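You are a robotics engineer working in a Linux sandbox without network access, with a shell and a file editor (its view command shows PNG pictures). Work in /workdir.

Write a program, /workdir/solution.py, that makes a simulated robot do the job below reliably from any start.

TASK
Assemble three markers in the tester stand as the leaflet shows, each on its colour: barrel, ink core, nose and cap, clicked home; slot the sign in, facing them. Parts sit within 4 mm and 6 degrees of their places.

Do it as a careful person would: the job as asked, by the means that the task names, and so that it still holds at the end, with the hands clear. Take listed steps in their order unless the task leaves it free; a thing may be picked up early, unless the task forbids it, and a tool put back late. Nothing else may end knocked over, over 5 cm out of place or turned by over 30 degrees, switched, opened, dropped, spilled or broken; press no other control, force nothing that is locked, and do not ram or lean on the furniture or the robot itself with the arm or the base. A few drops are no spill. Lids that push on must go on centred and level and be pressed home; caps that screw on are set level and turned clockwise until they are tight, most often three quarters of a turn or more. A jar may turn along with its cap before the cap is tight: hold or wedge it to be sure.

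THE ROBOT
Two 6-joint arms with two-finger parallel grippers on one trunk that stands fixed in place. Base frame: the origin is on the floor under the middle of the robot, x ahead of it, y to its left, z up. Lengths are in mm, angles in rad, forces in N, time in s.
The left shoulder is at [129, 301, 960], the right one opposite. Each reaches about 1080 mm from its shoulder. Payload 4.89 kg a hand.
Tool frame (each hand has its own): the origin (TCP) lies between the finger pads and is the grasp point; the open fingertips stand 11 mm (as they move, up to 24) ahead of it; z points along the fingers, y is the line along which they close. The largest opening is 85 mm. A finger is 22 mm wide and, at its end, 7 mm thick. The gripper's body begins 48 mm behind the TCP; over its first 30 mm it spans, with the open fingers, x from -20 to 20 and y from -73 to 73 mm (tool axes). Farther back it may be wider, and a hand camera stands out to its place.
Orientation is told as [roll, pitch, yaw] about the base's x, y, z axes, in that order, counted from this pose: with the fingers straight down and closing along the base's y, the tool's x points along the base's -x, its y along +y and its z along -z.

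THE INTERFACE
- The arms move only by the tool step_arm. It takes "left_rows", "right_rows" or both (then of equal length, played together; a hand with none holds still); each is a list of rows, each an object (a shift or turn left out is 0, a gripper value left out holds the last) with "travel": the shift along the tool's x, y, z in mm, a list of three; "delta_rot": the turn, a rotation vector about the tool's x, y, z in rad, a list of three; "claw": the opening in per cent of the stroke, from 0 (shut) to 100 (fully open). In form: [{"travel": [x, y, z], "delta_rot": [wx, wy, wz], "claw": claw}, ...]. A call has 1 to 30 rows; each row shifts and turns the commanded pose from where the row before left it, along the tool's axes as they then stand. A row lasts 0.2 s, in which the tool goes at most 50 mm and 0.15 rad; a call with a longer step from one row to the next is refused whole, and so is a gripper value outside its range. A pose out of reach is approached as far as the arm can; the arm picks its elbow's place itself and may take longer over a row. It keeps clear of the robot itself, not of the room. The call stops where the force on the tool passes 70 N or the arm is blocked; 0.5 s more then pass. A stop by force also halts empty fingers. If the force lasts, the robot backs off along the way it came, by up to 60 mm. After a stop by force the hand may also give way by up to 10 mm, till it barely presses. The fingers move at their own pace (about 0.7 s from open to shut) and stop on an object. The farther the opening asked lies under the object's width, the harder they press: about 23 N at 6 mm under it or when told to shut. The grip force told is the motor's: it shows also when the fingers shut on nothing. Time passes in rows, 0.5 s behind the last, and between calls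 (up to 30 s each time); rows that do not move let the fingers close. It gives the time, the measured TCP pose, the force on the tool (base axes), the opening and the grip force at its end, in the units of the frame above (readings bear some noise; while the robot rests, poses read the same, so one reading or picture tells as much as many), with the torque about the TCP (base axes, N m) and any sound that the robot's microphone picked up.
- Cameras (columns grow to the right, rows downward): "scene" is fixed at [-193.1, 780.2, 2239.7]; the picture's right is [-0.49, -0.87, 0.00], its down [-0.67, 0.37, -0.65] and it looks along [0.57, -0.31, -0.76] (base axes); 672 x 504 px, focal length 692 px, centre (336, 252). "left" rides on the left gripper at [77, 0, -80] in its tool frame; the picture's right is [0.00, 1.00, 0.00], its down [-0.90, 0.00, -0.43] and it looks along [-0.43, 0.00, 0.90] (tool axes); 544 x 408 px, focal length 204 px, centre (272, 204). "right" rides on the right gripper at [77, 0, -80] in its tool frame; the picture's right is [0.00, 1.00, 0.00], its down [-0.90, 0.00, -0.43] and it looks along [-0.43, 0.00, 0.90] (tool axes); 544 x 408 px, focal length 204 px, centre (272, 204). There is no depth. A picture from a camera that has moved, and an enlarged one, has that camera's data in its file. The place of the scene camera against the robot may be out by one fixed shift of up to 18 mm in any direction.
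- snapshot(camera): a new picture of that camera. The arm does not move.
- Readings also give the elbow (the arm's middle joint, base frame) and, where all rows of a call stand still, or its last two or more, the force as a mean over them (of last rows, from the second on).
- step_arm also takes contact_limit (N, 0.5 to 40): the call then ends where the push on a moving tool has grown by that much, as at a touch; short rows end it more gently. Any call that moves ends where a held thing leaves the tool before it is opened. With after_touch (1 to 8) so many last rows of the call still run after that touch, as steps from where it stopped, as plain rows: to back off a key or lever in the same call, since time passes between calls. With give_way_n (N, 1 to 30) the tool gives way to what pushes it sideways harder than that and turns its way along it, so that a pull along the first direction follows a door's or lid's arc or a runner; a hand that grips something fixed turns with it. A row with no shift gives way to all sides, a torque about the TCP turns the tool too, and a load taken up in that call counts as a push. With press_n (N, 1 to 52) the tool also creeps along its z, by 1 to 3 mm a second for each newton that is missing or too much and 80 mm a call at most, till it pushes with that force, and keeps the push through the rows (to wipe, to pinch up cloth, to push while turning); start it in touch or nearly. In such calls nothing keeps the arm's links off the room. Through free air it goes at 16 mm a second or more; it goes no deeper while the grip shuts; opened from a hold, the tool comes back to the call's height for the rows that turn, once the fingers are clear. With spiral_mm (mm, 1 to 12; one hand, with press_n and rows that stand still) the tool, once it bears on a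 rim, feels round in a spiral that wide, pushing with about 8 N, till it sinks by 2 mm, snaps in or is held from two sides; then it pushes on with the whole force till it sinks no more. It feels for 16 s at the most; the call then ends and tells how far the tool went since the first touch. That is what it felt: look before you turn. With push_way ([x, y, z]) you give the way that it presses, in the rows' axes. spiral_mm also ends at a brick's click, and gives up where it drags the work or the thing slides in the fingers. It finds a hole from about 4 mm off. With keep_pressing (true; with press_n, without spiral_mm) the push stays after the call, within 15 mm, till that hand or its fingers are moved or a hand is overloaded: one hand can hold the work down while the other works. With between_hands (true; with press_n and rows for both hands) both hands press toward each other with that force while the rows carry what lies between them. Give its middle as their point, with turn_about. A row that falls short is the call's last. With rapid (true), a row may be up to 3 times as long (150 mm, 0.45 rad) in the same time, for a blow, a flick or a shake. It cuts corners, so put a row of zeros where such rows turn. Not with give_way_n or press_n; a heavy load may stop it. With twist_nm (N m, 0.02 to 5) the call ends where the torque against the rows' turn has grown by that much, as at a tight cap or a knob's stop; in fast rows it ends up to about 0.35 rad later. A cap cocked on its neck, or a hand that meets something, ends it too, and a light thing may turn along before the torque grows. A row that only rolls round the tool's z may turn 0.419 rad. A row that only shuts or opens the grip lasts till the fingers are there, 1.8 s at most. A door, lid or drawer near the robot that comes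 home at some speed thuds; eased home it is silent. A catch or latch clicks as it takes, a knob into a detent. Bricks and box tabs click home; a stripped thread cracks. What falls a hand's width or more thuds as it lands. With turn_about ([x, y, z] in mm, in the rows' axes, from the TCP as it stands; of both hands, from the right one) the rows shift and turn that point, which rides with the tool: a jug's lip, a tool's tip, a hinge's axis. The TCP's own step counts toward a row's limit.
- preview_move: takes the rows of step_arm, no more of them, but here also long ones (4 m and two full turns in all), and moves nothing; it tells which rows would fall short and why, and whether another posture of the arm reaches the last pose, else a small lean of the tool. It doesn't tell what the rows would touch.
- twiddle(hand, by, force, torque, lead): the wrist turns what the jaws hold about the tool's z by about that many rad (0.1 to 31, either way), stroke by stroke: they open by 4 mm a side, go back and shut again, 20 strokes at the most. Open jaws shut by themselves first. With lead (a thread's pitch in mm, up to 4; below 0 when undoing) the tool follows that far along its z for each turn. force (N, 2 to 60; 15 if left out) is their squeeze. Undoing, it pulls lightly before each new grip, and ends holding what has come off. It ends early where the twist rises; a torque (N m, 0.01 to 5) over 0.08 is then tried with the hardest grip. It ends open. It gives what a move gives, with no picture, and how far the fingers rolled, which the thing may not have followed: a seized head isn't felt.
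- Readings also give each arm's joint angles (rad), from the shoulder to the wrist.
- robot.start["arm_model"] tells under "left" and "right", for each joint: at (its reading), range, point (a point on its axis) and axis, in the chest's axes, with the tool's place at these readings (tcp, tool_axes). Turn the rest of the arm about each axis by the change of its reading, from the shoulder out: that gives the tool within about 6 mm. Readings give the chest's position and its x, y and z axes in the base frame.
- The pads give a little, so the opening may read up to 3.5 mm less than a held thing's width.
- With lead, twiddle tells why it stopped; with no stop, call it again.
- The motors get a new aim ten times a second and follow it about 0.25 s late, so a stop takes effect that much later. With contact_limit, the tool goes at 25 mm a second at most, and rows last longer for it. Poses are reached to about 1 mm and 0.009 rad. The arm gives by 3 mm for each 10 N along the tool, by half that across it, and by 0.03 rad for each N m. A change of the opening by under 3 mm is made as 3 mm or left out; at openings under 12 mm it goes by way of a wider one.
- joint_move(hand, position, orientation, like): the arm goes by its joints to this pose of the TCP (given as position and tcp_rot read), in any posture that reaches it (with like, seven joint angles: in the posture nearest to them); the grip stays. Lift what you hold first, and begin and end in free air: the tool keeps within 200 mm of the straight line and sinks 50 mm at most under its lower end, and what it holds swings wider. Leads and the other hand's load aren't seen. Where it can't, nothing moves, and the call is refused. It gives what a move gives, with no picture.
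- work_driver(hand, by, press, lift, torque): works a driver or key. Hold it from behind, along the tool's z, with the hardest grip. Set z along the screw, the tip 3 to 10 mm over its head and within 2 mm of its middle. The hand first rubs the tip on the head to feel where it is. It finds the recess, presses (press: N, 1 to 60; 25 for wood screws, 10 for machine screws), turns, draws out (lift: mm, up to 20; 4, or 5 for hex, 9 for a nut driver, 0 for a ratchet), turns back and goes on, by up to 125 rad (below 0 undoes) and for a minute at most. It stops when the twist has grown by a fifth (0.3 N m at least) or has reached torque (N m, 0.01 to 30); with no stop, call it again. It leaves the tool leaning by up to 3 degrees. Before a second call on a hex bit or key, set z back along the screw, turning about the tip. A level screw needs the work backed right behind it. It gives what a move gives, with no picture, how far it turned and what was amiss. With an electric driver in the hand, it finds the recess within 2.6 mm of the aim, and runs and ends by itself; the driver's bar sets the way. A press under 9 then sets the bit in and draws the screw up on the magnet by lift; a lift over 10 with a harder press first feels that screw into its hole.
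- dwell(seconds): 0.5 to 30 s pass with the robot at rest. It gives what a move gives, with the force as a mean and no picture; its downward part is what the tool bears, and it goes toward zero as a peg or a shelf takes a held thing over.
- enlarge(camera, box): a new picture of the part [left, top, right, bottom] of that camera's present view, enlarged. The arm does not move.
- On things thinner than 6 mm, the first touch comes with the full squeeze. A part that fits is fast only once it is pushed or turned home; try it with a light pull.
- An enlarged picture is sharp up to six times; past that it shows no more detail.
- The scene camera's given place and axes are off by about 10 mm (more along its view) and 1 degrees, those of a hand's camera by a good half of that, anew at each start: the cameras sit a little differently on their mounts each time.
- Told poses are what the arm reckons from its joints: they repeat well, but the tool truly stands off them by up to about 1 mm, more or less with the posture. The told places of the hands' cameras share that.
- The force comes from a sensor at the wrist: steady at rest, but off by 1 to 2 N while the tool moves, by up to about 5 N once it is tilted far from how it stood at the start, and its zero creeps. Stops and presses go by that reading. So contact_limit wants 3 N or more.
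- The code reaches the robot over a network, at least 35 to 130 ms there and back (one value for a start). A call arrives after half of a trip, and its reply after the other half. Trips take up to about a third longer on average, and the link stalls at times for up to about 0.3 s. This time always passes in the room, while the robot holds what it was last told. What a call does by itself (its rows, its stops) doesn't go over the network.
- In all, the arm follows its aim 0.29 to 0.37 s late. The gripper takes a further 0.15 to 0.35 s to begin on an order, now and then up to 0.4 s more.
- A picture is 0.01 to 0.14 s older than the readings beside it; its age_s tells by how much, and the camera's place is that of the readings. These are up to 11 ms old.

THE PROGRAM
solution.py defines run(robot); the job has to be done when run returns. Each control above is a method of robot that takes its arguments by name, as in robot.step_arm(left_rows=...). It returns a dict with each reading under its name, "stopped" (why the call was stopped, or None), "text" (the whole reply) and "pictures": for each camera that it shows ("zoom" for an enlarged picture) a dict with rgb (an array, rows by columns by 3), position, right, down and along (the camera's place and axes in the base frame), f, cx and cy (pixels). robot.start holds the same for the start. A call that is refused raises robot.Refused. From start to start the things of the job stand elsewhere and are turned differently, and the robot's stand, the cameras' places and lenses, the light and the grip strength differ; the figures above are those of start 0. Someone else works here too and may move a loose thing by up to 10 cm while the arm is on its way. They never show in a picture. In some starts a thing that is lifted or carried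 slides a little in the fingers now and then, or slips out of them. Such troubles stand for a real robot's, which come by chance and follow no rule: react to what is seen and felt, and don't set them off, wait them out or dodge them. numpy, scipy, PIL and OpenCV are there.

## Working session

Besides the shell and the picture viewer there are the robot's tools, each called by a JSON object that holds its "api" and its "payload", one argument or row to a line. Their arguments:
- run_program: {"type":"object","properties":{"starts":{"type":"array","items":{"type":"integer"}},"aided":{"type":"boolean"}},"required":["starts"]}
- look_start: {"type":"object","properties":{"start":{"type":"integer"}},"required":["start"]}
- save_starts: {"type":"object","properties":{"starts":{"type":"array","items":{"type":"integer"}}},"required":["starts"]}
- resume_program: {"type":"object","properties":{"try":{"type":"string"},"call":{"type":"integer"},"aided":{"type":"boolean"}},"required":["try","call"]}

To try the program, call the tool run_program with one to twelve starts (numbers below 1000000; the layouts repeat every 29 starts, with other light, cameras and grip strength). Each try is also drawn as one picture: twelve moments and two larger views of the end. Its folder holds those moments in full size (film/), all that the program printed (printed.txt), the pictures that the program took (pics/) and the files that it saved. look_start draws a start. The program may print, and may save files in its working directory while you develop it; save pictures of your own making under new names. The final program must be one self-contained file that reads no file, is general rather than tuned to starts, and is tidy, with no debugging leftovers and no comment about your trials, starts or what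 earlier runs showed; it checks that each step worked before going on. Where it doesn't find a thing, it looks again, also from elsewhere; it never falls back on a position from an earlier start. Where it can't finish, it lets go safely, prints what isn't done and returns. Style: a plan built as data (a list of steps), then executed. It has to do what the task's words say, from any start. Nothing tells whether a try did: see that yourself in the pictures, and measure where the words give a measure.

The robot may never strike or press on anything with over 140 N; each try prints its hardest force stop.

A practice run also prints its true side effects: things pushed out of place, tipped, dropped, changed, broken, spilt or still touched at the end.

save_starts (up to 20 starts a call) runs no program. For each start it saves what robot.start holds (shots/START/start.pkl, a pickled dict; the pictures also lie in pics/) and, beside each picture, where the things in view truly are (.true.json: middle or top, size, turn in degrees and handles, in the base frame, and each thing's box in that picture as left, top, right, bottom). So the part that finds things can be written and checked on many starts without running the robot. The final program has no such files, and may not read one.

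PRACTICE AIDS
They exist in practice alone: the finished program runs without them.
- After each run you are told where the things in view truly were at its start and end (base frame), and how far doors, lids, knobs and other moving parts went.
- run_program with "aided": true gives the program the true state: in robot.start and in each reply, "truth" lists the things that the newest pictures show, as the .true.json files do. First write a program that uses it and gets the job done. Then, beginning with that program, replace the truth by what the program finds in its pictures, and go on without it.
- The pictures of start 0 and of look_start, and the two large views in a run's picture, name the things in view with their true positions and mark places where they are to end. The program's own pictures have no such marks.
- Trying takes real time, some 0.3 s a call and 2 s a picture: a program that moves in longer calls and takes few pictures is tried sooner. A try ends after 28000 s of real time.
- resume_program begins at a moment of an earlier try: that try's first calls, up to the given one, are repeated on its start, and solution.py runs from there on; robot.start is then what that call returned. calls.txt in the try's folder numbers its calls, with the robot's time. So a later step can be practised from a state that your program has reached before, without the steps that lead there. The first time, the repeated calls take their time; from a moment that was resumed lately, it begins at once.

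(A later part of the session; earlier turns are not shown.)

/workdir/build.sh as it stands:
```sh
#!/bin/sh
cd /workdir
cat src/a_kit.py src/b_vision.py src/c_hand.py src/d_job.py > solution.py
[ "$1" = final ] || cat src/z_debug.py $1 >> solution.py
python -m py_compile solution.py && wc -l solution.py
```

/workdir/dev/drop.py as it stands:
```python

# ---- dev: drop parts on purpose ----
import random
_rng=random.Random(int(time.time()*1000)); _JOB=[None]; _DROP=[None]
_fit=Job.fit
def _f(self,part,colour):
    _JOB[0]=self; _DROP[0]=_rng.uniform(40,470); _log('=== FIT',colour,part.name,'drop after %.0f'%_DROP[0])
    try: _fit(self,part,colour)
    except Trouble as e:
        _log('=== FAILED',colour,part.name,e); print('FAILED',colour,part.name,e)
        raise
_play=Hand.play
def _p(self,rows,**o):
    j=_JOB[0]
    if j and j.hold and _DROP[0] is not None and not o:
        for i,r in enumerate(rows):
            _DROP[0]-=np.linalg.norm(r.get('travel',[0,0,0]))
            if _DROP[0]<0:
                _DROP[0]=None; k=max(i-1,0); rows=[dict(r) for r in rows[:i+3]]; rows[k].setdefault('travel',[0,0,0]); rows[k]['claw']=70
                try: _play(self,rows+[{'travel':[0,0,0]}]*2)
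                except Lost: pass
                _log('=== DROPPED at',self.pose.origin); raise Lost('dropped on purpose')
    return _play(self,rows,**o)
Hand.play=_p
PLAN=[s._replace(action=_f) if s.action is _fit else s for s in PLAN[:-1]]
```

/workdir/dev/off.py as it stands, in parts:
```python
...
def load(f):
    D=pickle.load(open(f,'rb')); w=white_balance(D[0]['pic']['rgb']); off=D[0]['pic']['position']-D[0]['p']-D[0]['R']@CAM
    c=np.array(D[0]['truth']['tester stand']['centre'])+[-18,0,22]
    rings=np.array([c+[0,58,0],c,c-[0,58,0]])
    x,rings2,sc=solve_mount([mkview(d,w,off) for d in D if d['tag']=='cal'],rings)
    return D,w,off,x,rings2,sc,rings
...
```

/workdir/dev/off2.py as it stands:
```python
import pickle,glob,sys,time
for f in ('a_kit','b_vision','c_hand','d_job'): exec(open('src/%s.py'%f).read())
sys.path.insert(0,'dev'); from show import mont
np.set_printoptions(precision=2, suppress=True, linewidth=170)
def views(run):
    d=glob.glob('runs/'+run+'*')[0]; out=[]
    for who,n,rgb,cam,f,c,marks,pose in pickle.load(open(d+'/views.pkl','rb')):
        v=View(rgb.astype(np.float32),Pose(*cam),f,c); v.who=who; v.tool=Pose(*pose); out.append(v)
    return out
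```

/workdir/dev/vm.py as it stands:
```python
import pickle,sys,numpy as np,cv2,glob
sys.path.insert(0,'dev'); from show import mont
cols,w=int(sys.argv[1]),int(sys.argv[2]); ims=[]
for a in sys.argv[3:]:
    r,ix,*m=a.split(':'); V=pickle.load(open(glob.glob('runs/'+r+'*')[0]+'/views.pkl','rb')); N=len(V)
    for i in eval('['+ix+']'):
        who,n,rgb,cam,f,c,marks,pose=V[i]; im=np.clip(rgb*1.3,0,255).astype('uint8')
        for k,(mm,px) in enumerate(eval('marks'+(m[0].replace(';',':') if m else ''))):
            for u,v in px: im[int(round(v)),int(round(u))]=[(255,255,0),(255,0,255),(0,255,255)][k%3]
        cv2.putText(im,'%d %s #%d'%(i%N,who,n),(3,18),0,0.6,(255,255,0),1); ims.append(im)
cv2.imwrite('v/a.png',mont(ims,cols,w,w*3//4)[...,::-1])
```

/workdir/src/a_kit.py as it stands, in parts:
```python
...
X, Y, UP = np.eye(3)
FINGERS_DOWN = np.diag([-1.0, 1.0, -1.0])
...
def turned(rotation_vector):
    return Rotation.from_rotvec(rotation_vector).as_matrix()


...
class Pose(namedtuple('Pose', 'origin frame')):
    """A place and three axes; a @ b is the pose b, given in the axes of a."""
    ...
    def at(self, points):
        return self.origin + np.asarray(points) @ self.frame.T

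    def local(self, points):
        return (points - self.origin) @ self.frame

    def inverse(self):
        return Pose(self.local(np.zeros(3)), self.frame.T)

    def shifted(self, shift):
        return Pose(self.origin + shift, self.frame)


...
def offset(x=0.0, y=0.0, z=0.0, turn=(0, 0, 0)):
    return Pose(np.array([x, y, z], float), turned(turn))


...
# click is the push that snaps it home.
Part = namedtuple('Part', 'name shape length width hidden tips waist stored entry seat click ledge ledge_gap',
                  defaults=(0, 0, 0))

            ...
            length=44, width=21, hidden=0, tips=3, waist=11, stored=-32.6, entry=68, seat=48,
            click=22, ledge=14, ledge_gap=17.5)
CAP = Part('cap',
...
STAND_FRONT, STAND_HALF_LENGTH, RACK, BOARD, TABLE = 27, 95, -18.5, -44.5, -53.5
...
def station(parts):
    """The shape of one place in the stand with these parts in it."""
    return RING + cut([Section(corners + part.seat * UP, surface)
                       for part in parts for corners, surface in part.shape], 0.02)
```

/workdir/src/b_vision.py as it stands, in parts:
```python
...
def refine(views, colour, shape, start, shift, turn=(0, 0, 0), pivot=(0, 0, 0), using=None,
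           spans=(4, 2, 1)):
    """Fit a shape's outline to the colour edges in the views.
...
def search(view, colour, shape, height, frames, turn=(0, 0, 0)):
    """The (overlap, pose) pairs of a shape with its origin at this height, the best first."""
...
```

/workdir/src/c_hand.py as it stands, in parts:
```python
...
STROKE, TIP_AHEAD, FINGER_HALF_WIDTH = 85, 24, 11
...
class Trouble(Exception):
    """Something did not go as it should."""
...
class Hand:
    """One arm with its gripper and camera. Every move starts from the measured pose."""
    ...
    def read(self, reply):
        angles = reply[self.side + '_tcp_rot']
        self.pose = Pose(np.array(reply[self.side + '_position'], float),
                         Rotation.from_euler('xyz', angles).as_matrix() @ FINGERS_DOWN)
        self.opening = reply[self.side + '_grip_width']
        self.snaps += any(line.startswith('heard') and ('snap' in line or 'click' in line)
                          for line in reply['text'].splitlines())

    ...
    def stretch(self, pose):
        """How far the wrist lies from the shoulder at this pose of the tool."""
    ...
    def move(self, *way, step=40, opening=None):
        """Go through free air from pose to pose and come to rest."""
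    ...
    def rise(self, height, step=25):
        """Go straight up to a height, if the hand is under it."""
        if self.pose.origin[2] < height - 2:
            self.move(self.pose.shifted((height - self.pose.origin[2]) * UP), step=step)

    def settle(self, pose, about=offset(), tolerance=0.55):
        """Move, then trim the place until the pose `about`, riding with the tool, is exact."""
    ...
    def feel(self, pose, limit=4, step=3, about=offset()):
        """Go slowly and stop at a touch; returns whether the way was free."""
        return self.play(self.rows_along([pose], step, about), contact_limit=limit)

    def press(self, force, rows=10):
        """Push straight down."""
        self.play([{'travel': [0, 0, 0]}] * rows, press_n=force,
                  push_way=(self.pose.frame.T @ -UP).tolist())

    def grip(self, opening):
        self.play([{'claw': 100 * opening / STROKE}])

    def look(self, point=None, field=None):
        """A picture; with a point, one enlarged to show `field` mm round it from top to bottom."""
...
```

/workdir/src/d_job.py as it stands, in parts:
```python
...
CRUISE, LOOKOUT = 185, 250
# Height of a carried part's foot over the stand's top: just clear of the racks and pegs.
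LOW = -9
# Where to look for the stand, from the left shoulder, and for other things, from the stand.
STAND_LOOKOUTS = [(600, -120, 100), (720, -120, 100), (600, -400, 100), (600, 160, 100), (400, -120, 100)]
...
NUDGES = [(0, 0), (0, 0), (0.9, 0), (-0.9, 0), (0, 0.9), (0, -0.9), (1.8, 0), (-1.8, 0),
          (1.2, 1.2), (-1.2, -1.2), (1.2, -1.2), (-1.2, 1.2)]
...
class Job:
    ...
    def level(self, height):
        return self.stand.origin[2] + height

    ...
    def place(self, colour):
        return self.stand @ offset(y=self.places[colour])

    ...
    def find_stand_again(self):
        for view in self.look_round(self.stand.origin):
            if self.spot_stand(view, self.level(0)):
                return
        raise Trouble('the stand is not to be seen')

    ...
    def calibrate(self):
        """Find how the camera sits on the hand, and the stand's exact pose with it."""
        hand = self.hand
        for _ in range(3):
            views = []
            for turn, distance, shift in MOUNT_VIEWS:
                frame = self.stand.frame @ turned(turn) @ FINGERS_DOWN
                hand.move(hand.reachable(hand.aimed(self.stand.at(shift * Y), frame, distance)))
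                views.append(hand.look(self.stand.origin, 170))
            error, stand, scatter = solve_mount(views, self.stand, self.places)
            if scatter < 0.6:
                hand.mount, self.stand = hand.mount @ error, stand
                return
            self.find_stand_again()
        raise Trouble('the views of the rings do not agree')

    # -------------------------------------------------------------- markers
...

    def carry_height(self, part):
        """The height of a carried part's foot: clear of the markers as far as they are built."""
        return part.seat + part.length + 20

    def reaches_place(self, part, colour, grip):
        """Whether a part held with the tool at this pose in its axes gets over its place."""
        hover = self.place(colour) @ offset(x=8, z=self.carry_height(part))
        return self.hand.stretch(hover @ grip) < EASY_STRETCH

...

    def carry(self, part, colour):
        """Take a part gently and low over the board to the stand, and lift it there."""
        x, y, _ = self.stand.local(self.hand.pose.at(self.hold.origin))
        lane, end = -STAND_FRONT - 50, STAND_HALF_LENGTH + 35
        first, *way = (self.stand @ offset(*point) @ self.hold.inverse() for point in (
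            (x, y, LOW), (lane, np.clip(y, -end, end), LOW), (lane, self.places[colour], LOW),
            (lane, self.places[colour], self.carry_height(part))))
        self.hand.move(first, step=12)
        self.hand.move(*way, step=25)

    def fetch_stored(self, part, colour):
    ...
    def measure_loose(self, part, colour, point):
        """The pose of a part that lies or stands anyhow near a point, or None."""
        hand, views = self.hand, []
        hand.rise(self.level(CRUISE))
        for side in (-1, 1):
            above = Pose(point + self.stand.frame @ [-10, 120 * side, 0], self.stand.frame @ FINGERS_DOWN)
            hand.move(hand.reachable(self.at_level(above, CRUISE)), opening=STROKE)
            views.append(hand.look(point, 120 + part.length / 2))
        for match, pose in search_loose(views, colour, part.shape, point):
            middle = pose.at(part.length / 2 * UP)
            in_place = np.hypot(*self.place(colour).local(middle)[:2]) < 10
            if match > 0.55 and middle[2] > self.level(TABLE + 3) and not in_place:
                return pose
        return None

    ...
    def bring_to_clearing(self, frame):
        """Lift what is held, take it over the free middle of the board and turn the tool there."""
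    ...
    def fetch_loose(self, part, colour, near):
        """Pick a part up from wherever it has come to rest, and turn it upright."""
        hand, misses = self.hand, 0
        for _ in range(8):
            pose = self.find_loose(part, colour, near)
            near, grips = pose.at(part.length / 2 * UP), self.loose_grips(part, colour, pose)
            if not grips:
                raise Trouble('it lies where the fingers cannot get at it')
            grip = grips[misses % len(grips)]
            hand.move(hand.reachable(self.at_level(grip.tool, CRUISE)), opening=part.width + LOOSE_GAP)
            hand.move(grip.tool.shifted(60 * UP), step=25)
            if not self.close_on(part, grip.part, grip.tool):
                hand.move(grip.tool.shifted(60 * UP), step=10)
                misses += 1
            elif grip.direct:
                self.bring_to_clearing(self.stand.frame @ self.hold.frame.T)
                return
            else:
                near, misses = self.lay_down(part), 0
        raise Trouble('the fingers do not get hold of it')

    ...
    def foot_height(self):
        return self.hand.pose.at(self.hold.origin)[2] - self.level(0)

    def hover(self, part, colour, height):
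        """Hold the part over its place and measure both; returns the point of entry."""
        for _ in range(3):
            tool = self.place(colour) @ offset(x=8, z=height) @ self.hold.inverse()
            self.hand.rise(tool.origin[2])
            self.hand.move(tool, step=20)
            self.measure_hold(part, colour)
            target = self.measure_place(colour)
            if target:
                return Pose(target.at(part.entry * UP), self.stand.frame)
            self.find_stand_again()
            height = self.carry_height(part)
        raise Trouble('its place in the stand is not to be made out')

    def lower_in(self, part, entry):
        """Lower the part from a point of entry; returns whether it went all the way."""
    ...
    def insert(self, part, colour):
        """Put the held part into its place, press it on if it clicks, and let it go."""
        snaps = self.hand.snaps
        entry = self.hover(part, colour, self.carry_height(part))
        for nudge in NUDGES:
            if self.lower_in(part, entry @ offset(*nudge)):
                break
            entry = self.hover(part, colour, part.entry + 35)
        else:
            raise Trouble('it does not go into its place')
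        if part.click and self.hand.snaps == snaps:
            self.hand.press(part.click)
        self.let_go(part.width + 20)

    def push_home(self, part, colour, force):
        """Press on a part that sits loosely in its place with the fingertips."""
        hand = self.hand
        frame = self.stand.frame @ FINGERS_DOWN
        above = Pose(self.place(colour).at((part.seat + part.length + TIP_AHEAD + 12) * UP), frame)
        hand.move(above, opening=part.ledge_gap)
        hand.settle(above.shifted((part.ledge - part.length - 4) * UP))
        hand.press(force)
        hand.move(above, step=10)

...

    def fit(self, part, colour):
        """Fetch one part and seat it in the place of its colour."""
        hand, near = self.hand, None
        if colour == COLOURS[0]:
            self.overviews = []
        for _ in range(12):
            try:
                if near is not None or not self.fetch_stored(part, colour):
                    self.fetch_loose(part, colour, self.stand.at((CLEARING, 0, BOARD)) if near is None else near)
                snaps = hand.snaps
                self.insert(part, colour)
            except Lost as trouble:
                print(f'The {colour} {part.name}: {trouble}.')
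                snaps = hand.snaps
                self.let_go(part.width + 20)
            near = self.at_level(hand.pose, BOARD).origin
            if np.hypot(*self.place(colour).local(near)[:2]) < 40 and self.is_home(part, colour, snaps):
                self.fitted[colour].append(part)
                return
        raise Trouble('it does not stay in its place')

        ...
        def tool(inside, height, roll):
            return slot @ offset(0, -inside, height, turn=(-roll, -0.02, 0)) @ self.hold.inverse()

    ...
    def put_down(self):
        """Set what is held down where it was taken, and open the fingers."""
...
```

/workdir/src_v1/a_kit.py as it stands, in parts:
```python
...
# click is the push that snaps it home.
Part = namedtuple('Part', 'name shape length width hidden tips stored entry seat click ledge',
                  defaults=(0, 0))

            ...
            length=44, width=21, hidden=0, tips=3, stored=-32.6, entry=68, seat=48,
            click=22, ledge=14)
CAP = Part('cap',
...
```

```bash
cd /workdir && grep -A22 "DROPPED" runs/016_start14/log.txt | cut -c1-250; echo; sed -n '/FIT green barrel/,/FAILED/p' runs/016_start19/log.txt | grep -v "look\|refine take\|settle\|spot_part" | cut -c1-200 | head -90
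```

```text
  52.8 #31 === DROPPED at [852.  357.7 950.3]
  54.1 #32    grip 41 w 40.8 f 0.1
  56.4 #34    look 11 excess
  56.4 #34     refine excess red d [0.21 0.18 0.  ] deg [ 0. -0.  0.] share 0.97 at [844.01 358.16 792.11]
  56.4 #34     refine excess red d [ 0.   -1.78 -6.5 ] deg [ 0.  0. -0.] share 0.54 at [844.01 356.38 785.6 ]
  56.4 #34    excess red barrel -6.504853601648392
  60.6 #36    TEXT ['stops so far: 1, the hardest at 78 N', 'stopped in row 8 (left hand): the force on the tool passed its limit at 78 N (the readings are from after the stop); the commanded pose is now the measured one']
  60.6 #36 === FAILED red barrel a move was stopped on its way
  63.0 #37    TEXT ['stops so far: 1, the hardest at 78 N']
  65.6 #38    TEXT ['stops so far: 1, the hardest at 78 N']

  61.5 #40 === FIT green barrel drop after 373
  69.9 #46    feel True err [0.2  0.36 0.27] F [-0.4  0.3  0.1] w 41.3
  74.0 #49    grip 0 w 20.8 f 24.4
  74.0 #49    close_on True
  74.0 #49    take green barrel True
  74.0 #50       TRUTH green marker barrel [720.0, 450.0, 826.0] 1 -90.0
  75.7 #51       TRUTH green marker barrel [817.0, 250.0, 911.0] 0 -90.0
  79.8 #52       TRUTH green marker barrel [823.0, 250.0, 792.0] 0 -90.0
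  81.5 #52    TEXT ['heard: thud']
  81.5 #52 === DROPPED at [867.1 250.3 951.1]
  82.8 #53    grip 41 w 40.8 f 0.0
  84.3 #55     refine excess green d [ 0.22 -0.05 -0.  ] deg [ 0.  0. -0.] share 0.98 at [893.93 249.94 793.53]
  84.3 #55     refine excess green d [0. 0. 0.] deg [0. 0. 0.] share 0.00 at [893.93 249.94 793.53]
  84.3 #55    excess green barrel None
  92.7 #62     search_loose near [869. 249. 759.] 1.9s [('0.90', [0.0, -0.0, 1.0]), ('0.90', [0.0, -0.0, 1.0]), ('0.28', [0.7, -0.3, 0.65]), ('0.28', [0.72, 0.21, 0.66])]
  92.7 #62    loose_grips barrel n 95 axis [ 0. -0.  1.] at [822.5  249.61 792.02] direct True toolz [-0.  0. -1.]
 101.8 #65    feel True err [0.45 0.31 0.28] F [-0.1  0.6  0. ] w 33.3
 104.4 #67    grip 0 w 20.8 f 25.2
 104.4 #67    close_on True
 104.4 #68       TRUTH green marker barrel [823.0, 250.0, 817.0] 0 -90.0
 106.1 #69       TRUTH green marker barrel [779.0, 250.0, 828.0] 0 -90.0
 108.0 #70       TRUTH green marker barrel [779.0, 250.0, 912.0] 0 -90.0
 109.9 #71       TRUTH green marker barrel [902.0, 250.0, 912.0] 0 -90.0
 112.4 #72     refine measure_hold green d [-0.12  0.12  0.93] deg [ 0.02 -0.3   0.  ] share 0.99 at [901.93 250.19 870.03]
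 112.4 #73     refine measure_place green d [ 0.1 -0.  -0. ] deg [0. 0. 0.] share 1.00 at [893.81 249.98 793.53]
 112.4 #74       TRUTH green marker barrel [895.0, 250.0, 838.0] 0 -90.0
 114.7 #75       TRUTH green marker barrel [894.0, 250.0, 806.0] 0 -90.0
 118.0 #75    feel False err [ 0.1  -0.2   2.11] F [ 0.4 -0.2  0.8] w 20.8
 118.0 #75    lower_in barrel True foot -29.4
 119.3 #76    grip 41 w 40.8 f 0.0
 123.2 #79     refine excess green d [-0.07  0.05  0.  ] deg [-0. -0. -0.] share 0.80 at [893.74 250.03 793.53]
 123.2 #79     refine excess green d [-0.    0.31  0.18] deg [-0. -0.  0.] share 0.99 at [893.73 250.34 793.71]
 123.2 #79    excess green barrel 0.18444004947627946
 123.2 #79 === FIT blue barrel drop after 282
 131.9 #85    feel True err [ 0.27 -0.5  -0.63] F [ 0.4  0.  -0.3] w 40.8
 137.3 #89    grip 0 w 20.8 f 24.7
 137.3 #89    close_on True
 137.3 #89    take blue barrel True
 137.3 #90       TRUTH blue marker barrel [795.0, 450.0, 825.0] 1 -90.0
 139.0 #91       TRUTH blue marker barrel [817.0, 274.0, 792.0] 0 -115.0
 142.7 #91 === DROPPED at [815.5 192.1 908.8]
 143.9 #92    grip 41 w 41.3 f 0.1
 152.1 #99     search_loose near [878. 192. 759.] 0.6s [('0.09', [-0.26, 0.44, 0.86]), ('0.07', [0.58, -0.3, -0.76]), ('0.05', [0.55, -0.05, -0.83]), ('0.05', [0.88, -0.06, -0.46])]
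 157.4 #103     search_loose near [817. 274. 759.] 0.6s [('0.93', [0.0, 0.0, 1.0]), ('0.92', [0.0, 0.0, 1.0]), ('0.26', [0.3, 0.39, -0.87]), ('0.26', [0.23, -0.44, -0.87])]
 157.4 #103    loose_grips barrel n 96 axis [0. 0. 1.] at [817.3  274.12 791.97] direct True toolz [-0. -0. -1.]
 165.0 #106    feel True err [-0.13  0.34 -0.57] F [ 0.2  0.1 -0.3] w 32.8
 167.6 #108    grip 0 w 20.8 f 24.7
 167.6 #108    close_on True
 167.6 #109       TRUTH blue marker barrel [818.0, 274.0, 817.0] 0 -115.0
 169.3 #110       TRUTH blue marker barrel [779.0, 250.0, 827.0] 0 -114.0
 171.2 #111       TRUTH blue marker barrel [779.0, 250.0, 912.0] 0 -114.0
 173.1 #112       TRUTH blue marker barrel [902.0, 191.0, 912.0] 0 -115.0
 175.6 #113     refine measure_hold blue d [-0.24  0.17  0.83] deg [ 0.04 -0.36  0.  ] share 1.00 at [901.21 191.17 870.53]
 175.6 #114     refine measure_place blue d [ 0.15  0.13 -0.  ] deg [ 0.  0. -0.] share 1.00 at [893.9  192.11 793.53]
 175.6 #115       TRUTH blue marker barrel [895.0, 192.0, 838.0] 0 -115.0
 177.8 #116       TRUTH blue marker barrel [895.0, 192.0, 806.0] 0 -115.0
 181.0 #116    feel False err [0.1 0.  2.3] F [-0.5  0.3  0.1] w 20.8
 181.0 #116    lower_in barrel True foot -29.2
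 182.5 #117    grip 41 w 40.8 f 0.1
 185.7 #120     refine excess blue d [-0.03 -0.16  0.  ] deg [-0. -0.  0.] share 0.82 at [893.87 191.95 793.53]
 185.7 #120     refine excess blue d [-0.    0.06  0.8 ] deg [-0. -0.  0.] share 1.00 at [893.87 192.01 794.32]
 185.7 #120    excess blue barrel 0.7971824889704067
 185.7 #120 === FIT red ink core drop after 108
 196.5 #128    feel True err [-0.05  0.33 -0.15] F [ 0.4 -0.4  0.1] w 32.3
 199.3 #130    grip 0 w 12.5 f 24.4
 199.3 #130    close_on True
 199.3 #130    take red ink core True
 199.3 #131       TRUTH red ink core [795.0, 530.0, 831.0] 1 -90.0
 201.0 #132       TRUTH red ink core [708.0, 349.0, 755.0] 90 31.0
 203.3 #132 === DROPPED at [813.5 402.  884.6]
 203.3 #133       TRUTH red ink core [804.0, -9.0, 23.0] 86 -22.0
 204.8 #133    TEXT ['heard: thud']
 204.8 #133    grip 32.4 w 32.3 f 0.0
 204.8 #134       TRUTH red ink core [806.0, -17.0, 6.0] 90 155.0
 213.9 #140     search_loose near [879. 304. 759.] 0.5s [('0.19', [0.36, -0.4, -0.84]), ('0.14', [-0.38, 0.42, 0.82]), ('0.11', [0.15, -0.33, -0.93]), ('0.11', [-0.14, 0.33, 0.93])]
 219.2 #144     search_loose near [926. 297. 759.] 0.7s [('0.14', [0.01, -0.51, -0.86]), ('0.13', [-0.01, 0.52, 0.86]), ('0.13', [-0.07, 0.21, -0.97]), ('0.13', [0.07, -0.21, 0.97])]
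 224.6 #148     search_loose near [999. 274. 759.] 0.0s []
 232.7 #154     search_loose near [997. 246. 759.] 0.0s []
 239.8 #160     search_loose near [953. 260. 759.] 0.2s [('0.12', [0.05, -0.53, 0.85]), ('0.12', [-0.05, 0.54, -0.84]), ('0.07', [0.19, -0.55, 0.81]), ('0.06', [0.44, 0.35, -0.83])]
 250.2 #168     search_loose near [997. 328. 759.] 0.0s []
 256.4 #172     search_loose near [885.  39. 759.] 0.2s [('0.10', [0.26, -0.36, -0.9]), ('0.10', [-0.26, 0.37, 0.89]), ('0.07', [-0.03, 0.14, 0.99]), ('0.07', [0.03, -0.14, -0.99])]
 273.4 #182     search_loose near [741. -41. 759.] 0.2s [('0.16', [0.15, 0.34, -0.93]), ('0.12', [-0.16, -0.36, 0.92]), ('0.11', [0.0, -0.0, -1.0]), ('0.10', [-0.0, 0.0, 1.0])]
 279.4 #188     search_loose near [1135.  194.  759.] 0.0s []
 284.5 #192     search_loose near [1185.  -45.  759.] 0.0s []
 288.8 #196     search_loose near [1173. -148.  759.] 0.0s []
 293.5 #200 === FAILED red ink core it is nowhere to be seen
```

```bash
cd /workdir && python - <<'EOF'
exec(open('dev/off2.py').read())
s=pickle.load(open(glob.glob('/workdir/shots/*/start.pkl')[0],'rb'))
class R: start=s
h=Hand(R,'left'); print(h.shoulder)
for z in (765,825,978):
    for tilt in (0,0.3,0.6,0.9):
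        row=[]
        for y in (300,0,-200):
            x=700
            while h.stretch(Pose(np.array([x,y,z]),turned(-tilt*Y)@FINGERS_DOWN))<815: x+=2
            row.append(x)
        print(z,tilt,row)
EOF
python dev/vm.py 2 600 "016_start14:11" "016_start19:16,17,N-14"
```

```text
[ 60.1 420.  960. ]
765 0 [976, 884, 746]
765 0.3 [1046, 952, 814]
765 0.6 [1096, 1002, 864]
765 0.9 [1120, 1024, 884]
825 0 [972, 878, 738]
825 0.3 [1042, 948, 810]
825 0.6 [1098, 1004, 866]
825 0.9 [1128, 1032, 894]
978 0 [936, 838, 700]
978 0.3 [1016, 918, 772]
978 0.6 [1082, 986, 842]
978 0.9 [1124, 1030, 888]
```

View /workdir/v/a.png

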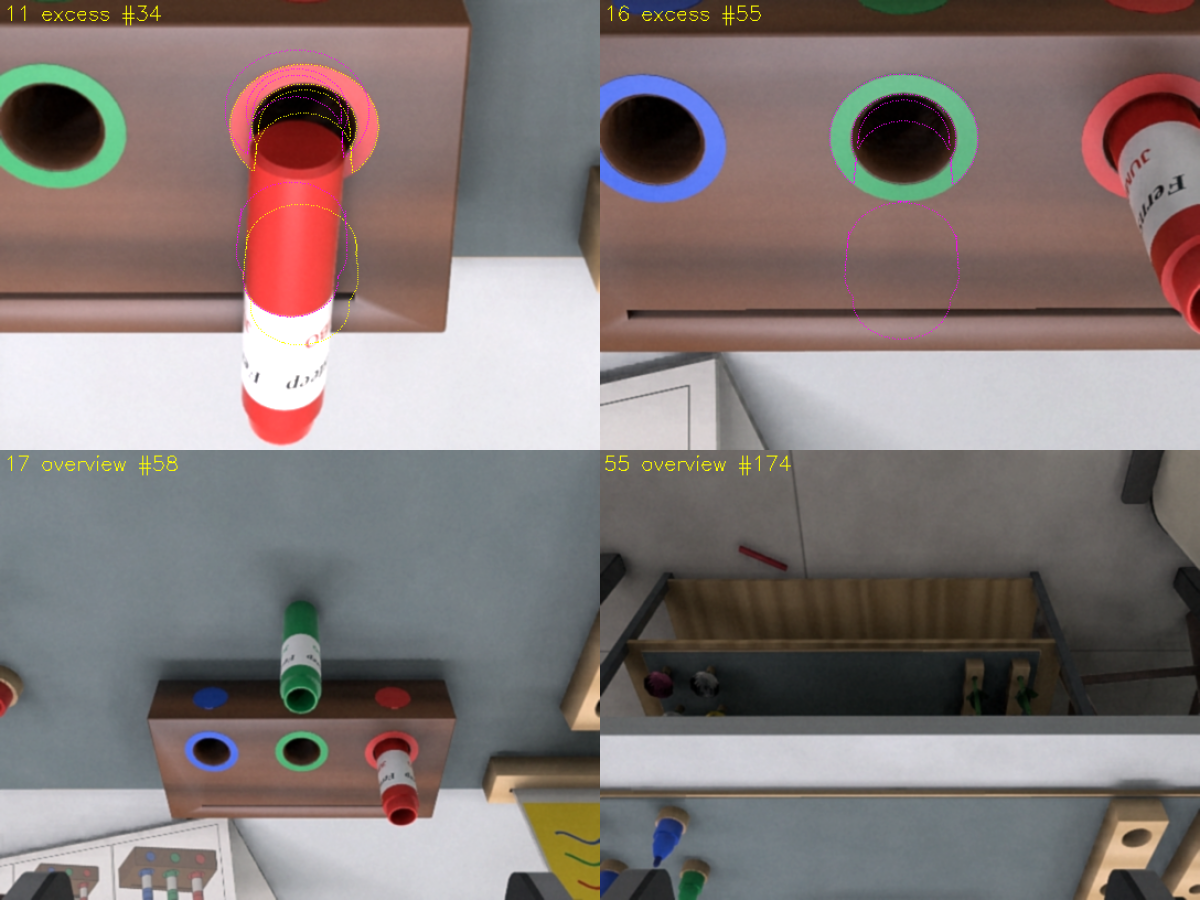

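```bash
cd /workdir && cat > dev/sub.py <<'EOF'
def sub(p,*pairs):
    s=open(p).read()
    for a,b in pairs:
        assert s.count(a)==1,(p,a,s.count(a)); s=s.replace(a,b)
    open(p,'w').write(s)
def between(p,a,b,new):
    s=open(p).read(); i=s.index(a); j=s.index(b,i); open(p,'w').write(s[:i]+new+s[j:])
EOF
python - <<'EOF'
exec(open('dev/sub.py').read())
J='src/d_job.py'
sub('src/a_kit.py',("click ledge ledge_gap',\n                  defaults=(0, 0, 0))","click ledge',\n                  defaults=(0, 0))"),("ledge=14, ledge_gap=17.5)","ledge=14)"))
between(J,"    def push_home(","    def fit(",'''    def push_home(self, part, colour, excess, force):
        """Press with the fingertips on a part that sits too high in its place."""
        hand = self.hand
        foot = self.place(colour) @ offset(z=part.seat + excess)
        above, at_ledge = (foot @ Pose((height + TIP_AHEAD) * UP, FINGERS_DOWN)
                           for height in (part.length + 15, part.ledge + 4))
        hand.move(above, opening=part.width + 10)
        hand.settle(above)
        if hand.feel(at_ledge):
            hand.grip(0)
            hand.press(force, rows=14)
            hand.grip(part.width + 20)
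        hand.move(above, step=10)

    def excess(self, part, colour):
        """How far a slanting look shows the part over its seat, or None if it is not there."""
        hand = self.hand
        before = [p for p in self.fitted[colour] if p is not part]
        shape, top = station(before + [part]), part.seat + part.length
        hand.rise(self.level(max(top, part.entry + part.length - 20) + 20 + TIP_AHEAD))
        hand.move(self.place(colour) @ Pose(np.array([-40, 0, top + 20 + TIP_AHEAD]), FINGERS_DOWN),
                  opening=STROKE)
        view = hand.look(self.place(colour).at(0.6 * top * UP), 60 + top / 2)
        below, _ = refine([view], colour, shape, self.place(colour), (3, 3, 0),
                          using=lambda p: (35 < p[:, 2]) & (p[:, 2] < 47) if before else p[:, 2] < 0.015)
        for raised in (0, 8, 16) if part.click else (0,):
            pose, share = refine([view], colour, shape, below @ offset(z=raised), (0.05, 1, 10),
                                 using=lambda p: p[:, 2] > max(part.entry + 3, top - 15), spans=(5, 2, 1))
            excess = pose.origin[2] - below.origin[2]
            if share > 0.7 and excess > -3.5:
                return excess
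        return None

    def is_home(self, part, colour, snaps):
        """Whether the part is in its place, after pushing it on if it has not yet clicked."""
        for force in (part.click + 4, part.click + 12, None):
            excess = self.excess(part, colour)
            if excess is None or not part.click:
                return excess is not None and excess < 3.5
            if excess < 3.5 and self.hand.snaps > snaps:
                return True
            if force:
                self.push_home(part, colour, excess, force)
        raise Trouble('it does not click home')

''')
sub(J,
('''        """The height of a carried part's foot: clear of the markers as far as they are built."""
        return part.seat + part.length + 20''','''        """The height of a part's foot over its place at which the camera sees both."""
        return max(part.entry + 35, 55)'''),
("def carry_height","def hover_height"),
("self.place(colour) @ offset(x=8, z=self.carry_height(part))","self.place(colour) @ offset(x=8, z=self.hover_height(part))"),
("self.places[colour], self.carry_height(part))))","self.places[colour], self.hover_height(part))))"),
("lane, end = -STAND_FRONT - 50,","lane, end = -STAND_FRONT - 38,"),
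("        self.hand.move(*way, step=25)","        self.hand.move(*way, step=self.pace(part))"),
("    def reaches_place(",'''    def pace(self, part):
        """The step per row at which a part is carried: the more slender, the slower."""
        return 0.8 * part.width

    def reaches_place('''),
('''    def hover(self, part, colour, height):''','''    def hover(self, part, colour):'''),
('''            tool = self.place(colour) @ offset(x=8, z=height) @ self.hold.inverse()
            self.hand.rise(tool.origin[2])
            self.hand.move(tool, step=20)
''','''            tool = self.place(colour) @ offset(x=8, z=self.hover_height(part)) @ self.hold.inverse()
            self.hand.rise(tool.origin[2])
            self.hand.move(tool, step=self.pace(part))
'''),
('''            self.find_stand_again()
            height = self.carry_height(part)
''','''            self.find_stand_again()
            self.come_before(part, colour)
'''),
('''        entry = self.hover(part, colour, self.carry_height(part))
        for nudge in NUDGES:
            if self.lower_in(part, entry @ offset(*nudge)):
                break
            entry = self.hover(part, colour, part.entry + 35)
''','''        for nudge in NUDGES:
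            if self.lower_in(part, self.hover(part, colour) @ offset(*nudge)):
                break
'''),
('''    def carry(self, part, colour):
        """Take a part gently and low over the board to the stand, and lift it there."""
        x, y, _ = self.stand.local(self.hand.pose.at(self.hold.origin))
        lane, end = -STAND_FRONT - 38, STAND_HALF_LENGTH + 35
        first, *way = (self.stand @ offset(*point) @ self.hold.inverse() for point in (
            (x, y, LOW), (lane, np.clip(y, -end, end), LOW), (lane, self.places[colour], LOW),
            (lane, self.places[colour], self.hover_height(part))))
        self.hand.move(first, step=12)
        self.hand.move(*way, step=self.pace(part))
''','''    def come_before(self, part, colour, *feet):
        """Take the held part, by way of these places of its foot, up to the front of its place."""
        feet += ((LANE, self.places[colour], self.hover_height(part)),)
        self.hand.move(*(self.stand @ offset(*foot) @ self.hold.inverse() for foot in feet),
                       step=self.pace(part))

    def carry(self, part, colour):
        """Lift a part off its rack or peg and take it low over the board to the stand."""
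        x, y, _ = self.stand.local(self.hand.pose.at(self.hold.origin))
        self.hand.move(self.hand.pose.shifted((LOW - self.foot_height()) * UP), step=10)
        corner = [(LANE, np.sign(y) * (STAND_HALF_LENGTH + 25), LOW)]
        self.come_before(part, colour, *corner, (LANE, self.places[colour], LOW))
'''),
('''# Height of a carried part's foot over the stand's top: just clear of the racks and pegs.
LOW = -9
''','''# Parts are carried along a lane before the stand, their feet just clear of the racks and pegs.
LANE, LOW = -65, -9
'''),
('''                self.bring_to_clearing(self.stand.frame @ self.hold.frame.T)
''','''                self.bring_to_clearing(self.stand.frame @ self.hold.frame.T)
                self.come_before(part, colour)
'''),
('''            middle = pose.at(part.length / 2 * UP)
            in_place = np.hypot(*self.place(colour).local(middle)[:2]) < 10
            if match > 0.55 and middle[2] > self.level(TABLE + 3) and not in_place:
''','''            x, y, z = self.place(colour).local(pose.at(part.length / 2 * UP))
            if match > 0.55 and z > (part.entry if np.hypot(x, y) < 10 else TABLE + 3):
'''),
)
sub(J,("        x, y, _ = self.stand.local(self.hand.pose.at(self.hold.origin))\n        self.hand.move(self.hand.pose.shifted((LOW","        side = np.sign(self.stand.local(self.hand.pose.origin)[1])\n        self.hand.move(self.hand.pose.shifted((LOW"),
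('''        corner = [(LANE, np.sign(y) * (STAND_HALF_LENGTH + 25), LOW)]
        self.come_before(part, colour, *corner, (LANE, self.places[colour], LOW))''','''        self.come_before(part, colour, (LANE, side * (STAND_HALF_LENGTH + 25), LOW),
                         (LANE, self.places[colour], LOW))'''))
sub('dev/drop.py',("        raise\n","        _BAD.add(colour)\n        if self.hold: self.put_down()\n        self.hand.rise(self.level(CRUISE))\n"),
("    _JOB[0]=self;","    if colour in _BAD: return\n    _JOB[0]=self;"),("_DROP=[None]\n","_DROP=[None]; _BAD=set()\n"),("uniform(40,470)","uniform(40,480)"))
EOF
cat > dev/rec.py <<'EOF'
import sys,glob,re
for d in sorted(glob.glob('runs/'+sys.argv[1]+'*')):
    print('==',d); out=[]; last={}; want=False
    for l in open(d+'/log.txt'):
        n=l.split()[1]
        m=re.search(r'TRUTH (.*?) \[(.*?)\] (\S+)',l)
        if m: last[m[1].split()[0]+m[1].split()[-1]]='[%s] t%s'%(m[2].replace('.0','').replace(' ',''),m[3])
        m=re.search(r'=== FIT (\w+) .*?(\w+) drop',l)
        if m: 
            if out: print(' '.join(out))
            cur=m[1]+m[2]; out=[n+' '+cur+':']
        if 'DROPPED' in l: out.append('DROP'+re.sub(r'\.\d*|\s+(?=[\s\]])','',l[l.index('['):].strip())); want=True
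        if 'left the tool' in l and not want: out.append('(left)')
        if 'search_loose' in l:
            m=re.search(r"\[\('(.*?)'",l); out.append('s'+(m[1] if m else '-'))
        if 'loose_grips' in l:
            m=re.search(r'n (\d+) axis \[(.*?)\] at \[(.*?)\]( direct (\w))?',l); out.append('T%s axis z%.2f at %s n%s %s'%(last.get(cur),float(m[2].split()[2]),[round(float(v)) for v in m[3].split()],m[1],m[5])); want=False
        if re.search('(close_on|lower_in \w+( core)?) False',l): out.append(n+':'+l.split()[2]+'!')
        if 'force on the tool' in l or 'blocked' in l: out.append(n+':FORCE')
        m=re.search(r'excess \w+ .*?(None|-?\d+\.\d)\d*$',l.strip())
        if m and 'refine' not in l: out.append('ex'+m[1])
        if 'press' in l and 'TEXT' not in l: out.append('P')
        if 'FAILED' in l: out.append(n+' '+l[l.index('FAILED'):].strip()+' T%s'%last.get(cur))
    print(' '.join(out))
EOF
./build.sh dev/drop.py; python - <<'EOF'
import glob,re,numpy as np
v=[]
for d in glob.glob('runs/01[45]*'):
    L=open(d+'/log.txt').read().splitlines()
    for i,l in enumerate(L):
        if 'is_seated' in l and l.endswith('True'):
            m=re.search(r'd \[(.*?)\].*share (\S+)',L[i-1]); v.append((float(m[2]),float(m[1].split()[2]),l.split()[-2]))
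for k in ('barrel','core','nose','cap'):
    a=np.array([x[:2] for x in v if x[2]==k]); print(k,len(a),np.sort(a[:,0])[:5],a[:,1].min(),a[:,1].max())
EOF
```

```text
1302 solution.py
barrel 48 [0.82 0.89 0.92 0.92 0.93] -0.45 1.09
core 43 [0.96 0.96 0.96 0.98 0.98] -0.93 0.73
nose 38 [1. 1. 1. 1. 1.] -0.82 -0.09
cap 34 [0.96 0.98 0.98 0.99 0.99] -0.81 -0.23
```

{"api": "run_program", "payload": {
  "starts": [14,19],
  "aided": true
}}

```text
start 14: the program ran to its end; ended at 1292 s after 703 calls; force stops 0; side effects: none; picture: runs/017_start14/film.png
truly, at the start (base frame, mm): red marker barrel middle [820.0, 500.0, 796.0], turned -90.0 degrees; red ink core middle [745.0, 580.0, 800.0], turned -90.0 degrees; green marker barrel middle [670.0, 500.0, 796.0], turned -90.0 degrees; green ink core middle [820.0, 580.0, 800.0], turned -90.0 degrees; blue marker barrel middle [745.0, 500.0, 796.0], turned -90.0 degrees; blue ink core middle [670.0, 580.0, 800.0], turned -90.0 degrees; tester sign middle [896.0, 527.0, 844.0], turned -90.0 degrees; red marker nose middle [820.0, 100.0, 783.0], turned -90.0 degrees; red jumbo cap middle [670.0, 20.0, 782.0], turned -90.0 degrees; green marker nose middle [745.0, 100.0, 783.0], turned -90.0 degrees; green jumbo cap middle [820.0, 20.0, 782.0], turned -90.0 degrees; blue marker nose middle [670.0, 100.0, 783.0], turned -90.0 degrees; blue jumbo cap middle [745.0, 20.0, 782.0], turned -90.0 degrees
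truly, at the end (base frame, mm): red marker barrel middle [845.0, 358.0, 806.0], turned 116.0 degrees; red ink core middle [844.0, 358.0, 814.0], turned -14.0 degrees; green marker barrel middle [844.0, 300.0, 806.0], turned -91.0 degrees; green ink core middle [844.0, 299.0, 814.0], turned -15.0 degrees; blue marker barrel middle [844.0, 242.0, 806.0], turned 15.0 degrees; blue ink core middle [844.0, 242.0, 814.0], turned -91.0 degrees; tester sign middle [903.0, 527.0, 844.0], turned -90.0 degrees; red marker nose middle [845.0, 358.0, 863.0], turned -90.0 degrees; red jumbo cap middle [845.0, 358.0, 876.0], turned 165.0 degrees; green marker nose middle [844.0, 300.0, 863.0], turned -90.0 degrees; green jumbo cap middle [802.0, 202.0, 760.0], turned 53.0 degrees; blue marker nose middle [729.0, 282.0, 758.0], turned -35.0 degrees; blue jumbo cap middle [745.0, 20.0, 782.0], turned -90.0 degrees; marker kit board middle [785.0, 300.0, 757.0], turned -90.0 degrees; tester stand middle [863.0, 300.0, 771.0], turned -90.0 degrees
The red barrel: dropped on purpose.
The green barrel: dropped on purpose.
The blue barrel: dropped on purpose.
The red ink core: dropped on purpose.
The green ink core: dropped on purpose.
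The blue ink core: dropped on purpose.
The red nose: dropped on purpose.
The green nose: dropped on purpose.
The blue nose: dropped on purpose.
FAILED blue nose the fingers do not get hold of it
The red cap: dropped on purpose.
The green cap: dropped on purpose.
FAILED green cap it lies where the fingers cannot get at it
All steps done.

start 19: the program ran to its end; ended at 598 s after 386 calls; force stops 0; side effects: none; picture: runs/017_start19/film.png
truly, at the start (base frame, mm): red marker barrel middle [870.0, 450.0, 796.0], turned -90.0 degrees; red ink core middle [795.0, 530.0, 800.0], turned -90.0 degrees; green marker barrel middle [720.0, 450.0, 796.0], turned -90.0 degrees; green ink core middle [870.0, 530.0, 800.0], turned -90.0 degrees; blue marker barrel middle [795.0, 450.0, 796.0], turned -90.0 degrees; blue ink core middle [720.0, 530.0, 800.0], turned -90.0 degrees; tester sign middle [946.0, 477.0, 844.0], turned -90.0 degrees; red marker nose middle [870.0, 50.0, 783.0], turned -90.0 degrees; red jumbo cap middle [720.0, -30.0, 782.0], turned -90.0 degrees; green marker nose middle [795.0, 50.0, 783.0], turned -90.0 degrees; green jumbo cap middle [870.0, -30.0, 782.0], turned -90.0 degrees; blue marker nose middle [720.0, 50.0, 783.0], turned -90.0 degrees; blue jumbo cap middle [795.0, -30.0, 782.0], turned -90.0 degrees
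truly, at the end (base frame, mm): red marker barrel middle [872.0, 308.0, 836.0], turned -90.0 degrees; red ink core middle [795.0, 530.0, 800.0], turned -90.0 degrees; green marker barrel middle [894.0, 250.0, 806.0], turned -90.0 degrees; green ink core middle [856.0, 250.0, 796.0], turned -90.0 degrees; blue marker barrel middle [894.0, 192.0, 806.0], turned -90.0 degrees; blue ink core middle [894.0, 191.0, 814.0], turned -89.0 degrees; tester sign middle [946.0, 477.0, 844.0], turned -90.0 degrees; red marker nose middle [870.0, 50.0, 783.0], turned -90.0 degrees; red jumbo cap middle [720.0, -30.0, 782.0], turned -90.0 degrees; green marker nose middle [793.0, 54.0, 784.0], turned -89.0 degrees; green jumbo cap middle [870.0, -30.0, 782.0], turned -90.0 degrees; blue marker nose middle [894.0, 192.0, 863.0], turned -91.0 degrees; blue jumbo cap middle [894.0, 192.0, 876.0], turned -91.0 degrees; marker kit board middle [835.0, 250.0, 757.0], turned -90.0 degrees; tester stand middle [913.0, 250.0, 771.0], turned -90.0 degrees
The red barrel: dropped on purpose.
FAILED red barrel it is nowhere to be seen
The green barrel: dropped on purpose.
The blue barrel: dropped on purpose.
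The green ink core: dropped on purpose.
FAILED green ink core it is nowhere to be seen
The blue ink core: dropped on purpose.
The blue nose: dropped on purpose.
The blue cap: dropped on purpose.
All steps done.
```

```bash
cd /workdir && python dev/rec.py 017
```

```text
== runs/017_start14
#17 redbarrel: DROP[852 358 929] exNone s0.07 s0.22 s0.36 s0.97 T[733,374,760] t90 axis z-0.00 at [733, 374, 758] n5 F s0.94 T[729,277,759] t90 axis z-0.01 at [730, 278, 759] n8 T ex0.5
#90 greenbarrel: DROP[846 300 890] exNone s0.17 s0.06 s0.91 T[725,289,760] t90 axis z0.01 at [725, 289, 759] n5 T ex-0.0
#143 bluebarrel: DROP[767 446 865] s0.95 T[751,420,760] t90 axis z-0.00 at [751, 420, 759] n8 F s0.97 T[727,323,760] t90 axis z-0.01 at [726, 322, 759] n8 T ex0.3
#199 redcore: DROP[779 376 881] s0.90 T[778,406,796] t0 axis z-1.00 at [778, 406, 795] n8 F s0.88 T[729,264,755] t90 axis z-0.00 at [729, 264, 754] n4 T ex-0.7
#257 greencore: DROP[789 467 883] s0.92 T[794,441,769] t108 axis z-0.33 at [794, 440, 768] n2 F s0.96 T[729,337,755] t90 axis z-0.00 at [729, 337, 754] n4 F s0.96 T[729,263,755] t90 axis z-0.00 at [729, 263, 754] n4 T ex-0.3
#329 bluecore: DROP[713 515 883] s0.75 T[697,540,796] t0 axis z1.00 at [697, 540, 794] n114 T ex-0.3
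#371 rednose: DROP[778 357 859] s0.92 T[778,352,771] t0 axis z1.00 at [778, 352, 770] n36 T P ex-0.4
#412 greennose: DROP[778 299 922] s0.84 T[779,300,771] t0 axis z1.00 at [779, 300, 770] n34 T P ex-0.4
#450 bluenose: DROP[851 241 922] exNone s0.47 s0.42 s0.38 s0.98 T[711,246,758] t103 axis z-0.25 at [711, 246, 756] n4 F s0.92 T[730,286,758] t103 axis z-0.23 at [730, 286, 756] n8 F s0.98 T[726,287,757] t103 axis z-0.23 at [726, 288, 756] n8 F s0.98 T[730,286,758] t103 axis z-0.22 at [730, 286, 756] n8 F s0.97 T[729,286,758] t103 axis z-0.23 at [729, 286, 756] n8 F s0.74 T[729,286,758] t103 axis z-0.25 at [729, 287, 757] n8 F s0.98 T[729,285,758] t103 axis z-0.22 at [729, 285, 756] n8 F s0.97 T[729,287,758] t103 axis z-0.24 at [729, 287, 757] n8 F #624 FAILED blue nose the fingers do not get hold of it T[730,287,758] t103
#625 redcap: DROP[749 137 823] s0.81 T[786,322,760] t90 axis z0.01 at [786, 322, 760] n1 F s0.84 T[727,295,780] t90 axis z-0.01 at [727, 295, 779] n10 T P ex-0.5
#683 greencap: DROP[783 163 823] s0.78 T[802,202,760] t90 axis z-0.02 at [802, 202, 759] n0 None #701 FAILED green cap it lies where the fingers cannot get at it T[802,202,760] t90
== runs/017_start19
#18 redbarrel: DROP[901 307 930] exNone s0.12 s0.12 s- s0.53 s- s0.30 s- s0.14 s0.29 s- s0.18 s- s- s- s- s0.39 s0.10 #125 FAILED red barrel it is nowhere to be seen T[872,308,836] t0
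#125 greenbarrel: DROP[829 310 866] s0.88 T[830,357,792] t0 axis z1.00 at [830, 357, 792] n97 T ex0.1
#162 bluebarrel: DROP[828 321 866] s0.92 T[826,377,792] t0 axis z1.00 at [826, 377, 793] n96 T ex0.4
#201 greencore: DROP[883 250 984] exNone s0.42 s0.22 s0.08 s- s0.10 s- #263 FAILED green ink core it is nowhere to be seen T[856,250,796] t0
#263 bluecore: DROP[829 201 885] s0.91 T[830,235,796] t0 axis z1.00 at [830, 235, 796] n82 T ex-0.1
#301 bluenose: DROP[828 192 875] s0.94 T[830,193,771] t0 axis z1.00 at [829, 193, 772] n32 T P ex-0.2
#346 bluecap: DROP[828 191 824] s0.89 T[828,139,770] t0 axis z1.00 at [828, 139, 770] n79 T P ex-0.1/workdir/dev/rec.py:18: SyntaxWarning: invalid escape sequence '\w'
  if re.search('(close_on|lower_in \w+( core)?) False',l): out.append(n+':'+l.split()[2]+'!')
```

```bash
cd /workdir && grep -n -B6 -A2 "TRUTH tester sign" runs/017_start14/log.txt | cut -c1-170 | head -30; grep -B2 "search_loose.*\[('0\.\(53\|42\)" runs/017_start19/log.txt | grep look | awk '{print $4}' | xargs; grep -B2 "search_loose.*\[('0.78" runs/017_start14/log.txt | grep look | awk '{print $4}' | xargs
a=$(grep -B2 "search_loose.*\[('0\.\(53\|42\)" runs/017_start19/log.txt | grep look | awk '{print $4}' | xargs | tr ' ' ','); b=$(grep -B2 "search_loose.*\[('0.78" runs/017_start14/log.txt | grep look | awk '{print $4}' | xargs| tr ' ' ','); python dev/vm.py 3 500 "017_start19:$a" "017_start14:$b"
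```

```text
231- 398.4 #228       TRUTH red ink core [777.0, 406.0, 821.0] 0 -90.0
232- 400.2 #229       TRUTH red ink core [730.0, 279.0, 854.0] 90 -1.0
233- 405.8 #230       TRUTH red ink core [729.0, 263.0, 775.0] 90 0.0
234- 407.9 #231       TRUTH red ink core [729.0, 263.0, 765.0] 90 0.0
235- 409.8 #231    feel False err [ 0.24  0.34 13.66] F [0.  0.  0.2] w 12.0
236- 409.8 #232       TRUTH red ink core [729.0, 264.0, 755.0] 90 0.0
237: 409.8 #232       TRUTH tester sign [903.0, 527.0, 844.0] 0 -90.0
238- 411.1 #232    grip 24.4 w 24.9 f 0.1
239- 419.6 #236    look 61 overview
20 21 78 79
157 158
```

View /workdir/v/a.png

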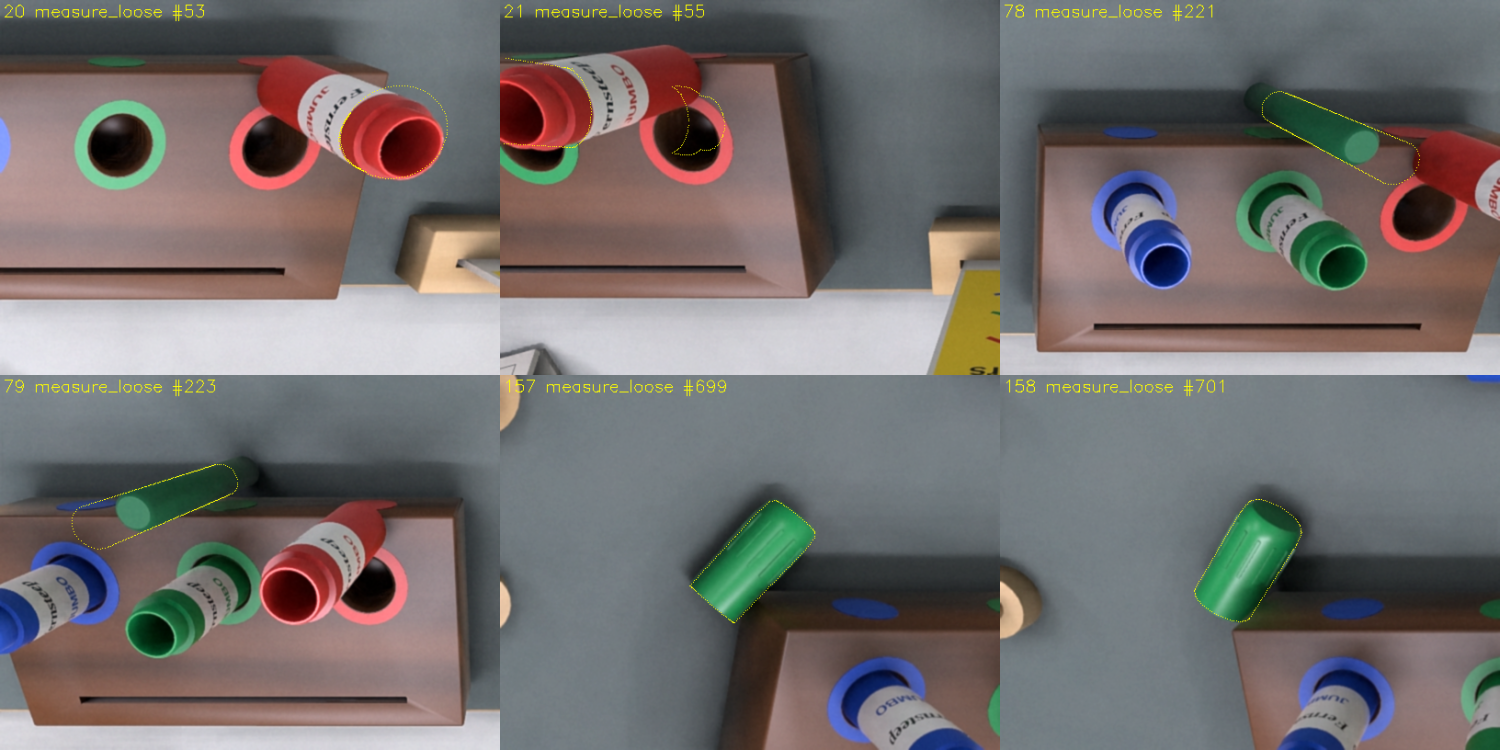

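```bash
cd /workdir && cp solution.py /tmp/sol_keep.py && cat > solution.py <<'EOF'
import cv2
def run(robot):
    s=robot.start
    print([ (t['name'],t['centre'],t['tilt']) for t in s.get('truth',[]) if 'sign' in t['name']], s['left_position'], s['left_tcp_rot'], s['left_elbow'], s['left_joint angles'])
    p=robot.enlarge(camera='scene',box=[100,40,460,310])['pictures']['zoom']['rgb']; cv2.imwrite('z.png',p[...,::-1])
EOF
sed -n 226,234p runs/017_start14/calls.txt
```

```text
226 397.0 s step_arm
227 398.4 s step_arm
228 400.2 s step_arm
229 405.8 s step_arm
230 407.9 s step_arm
231 409.8 s step_arm
232 411.1 s step_arm
233 413.3 s step_arm
234 415.9 s step_arm
```

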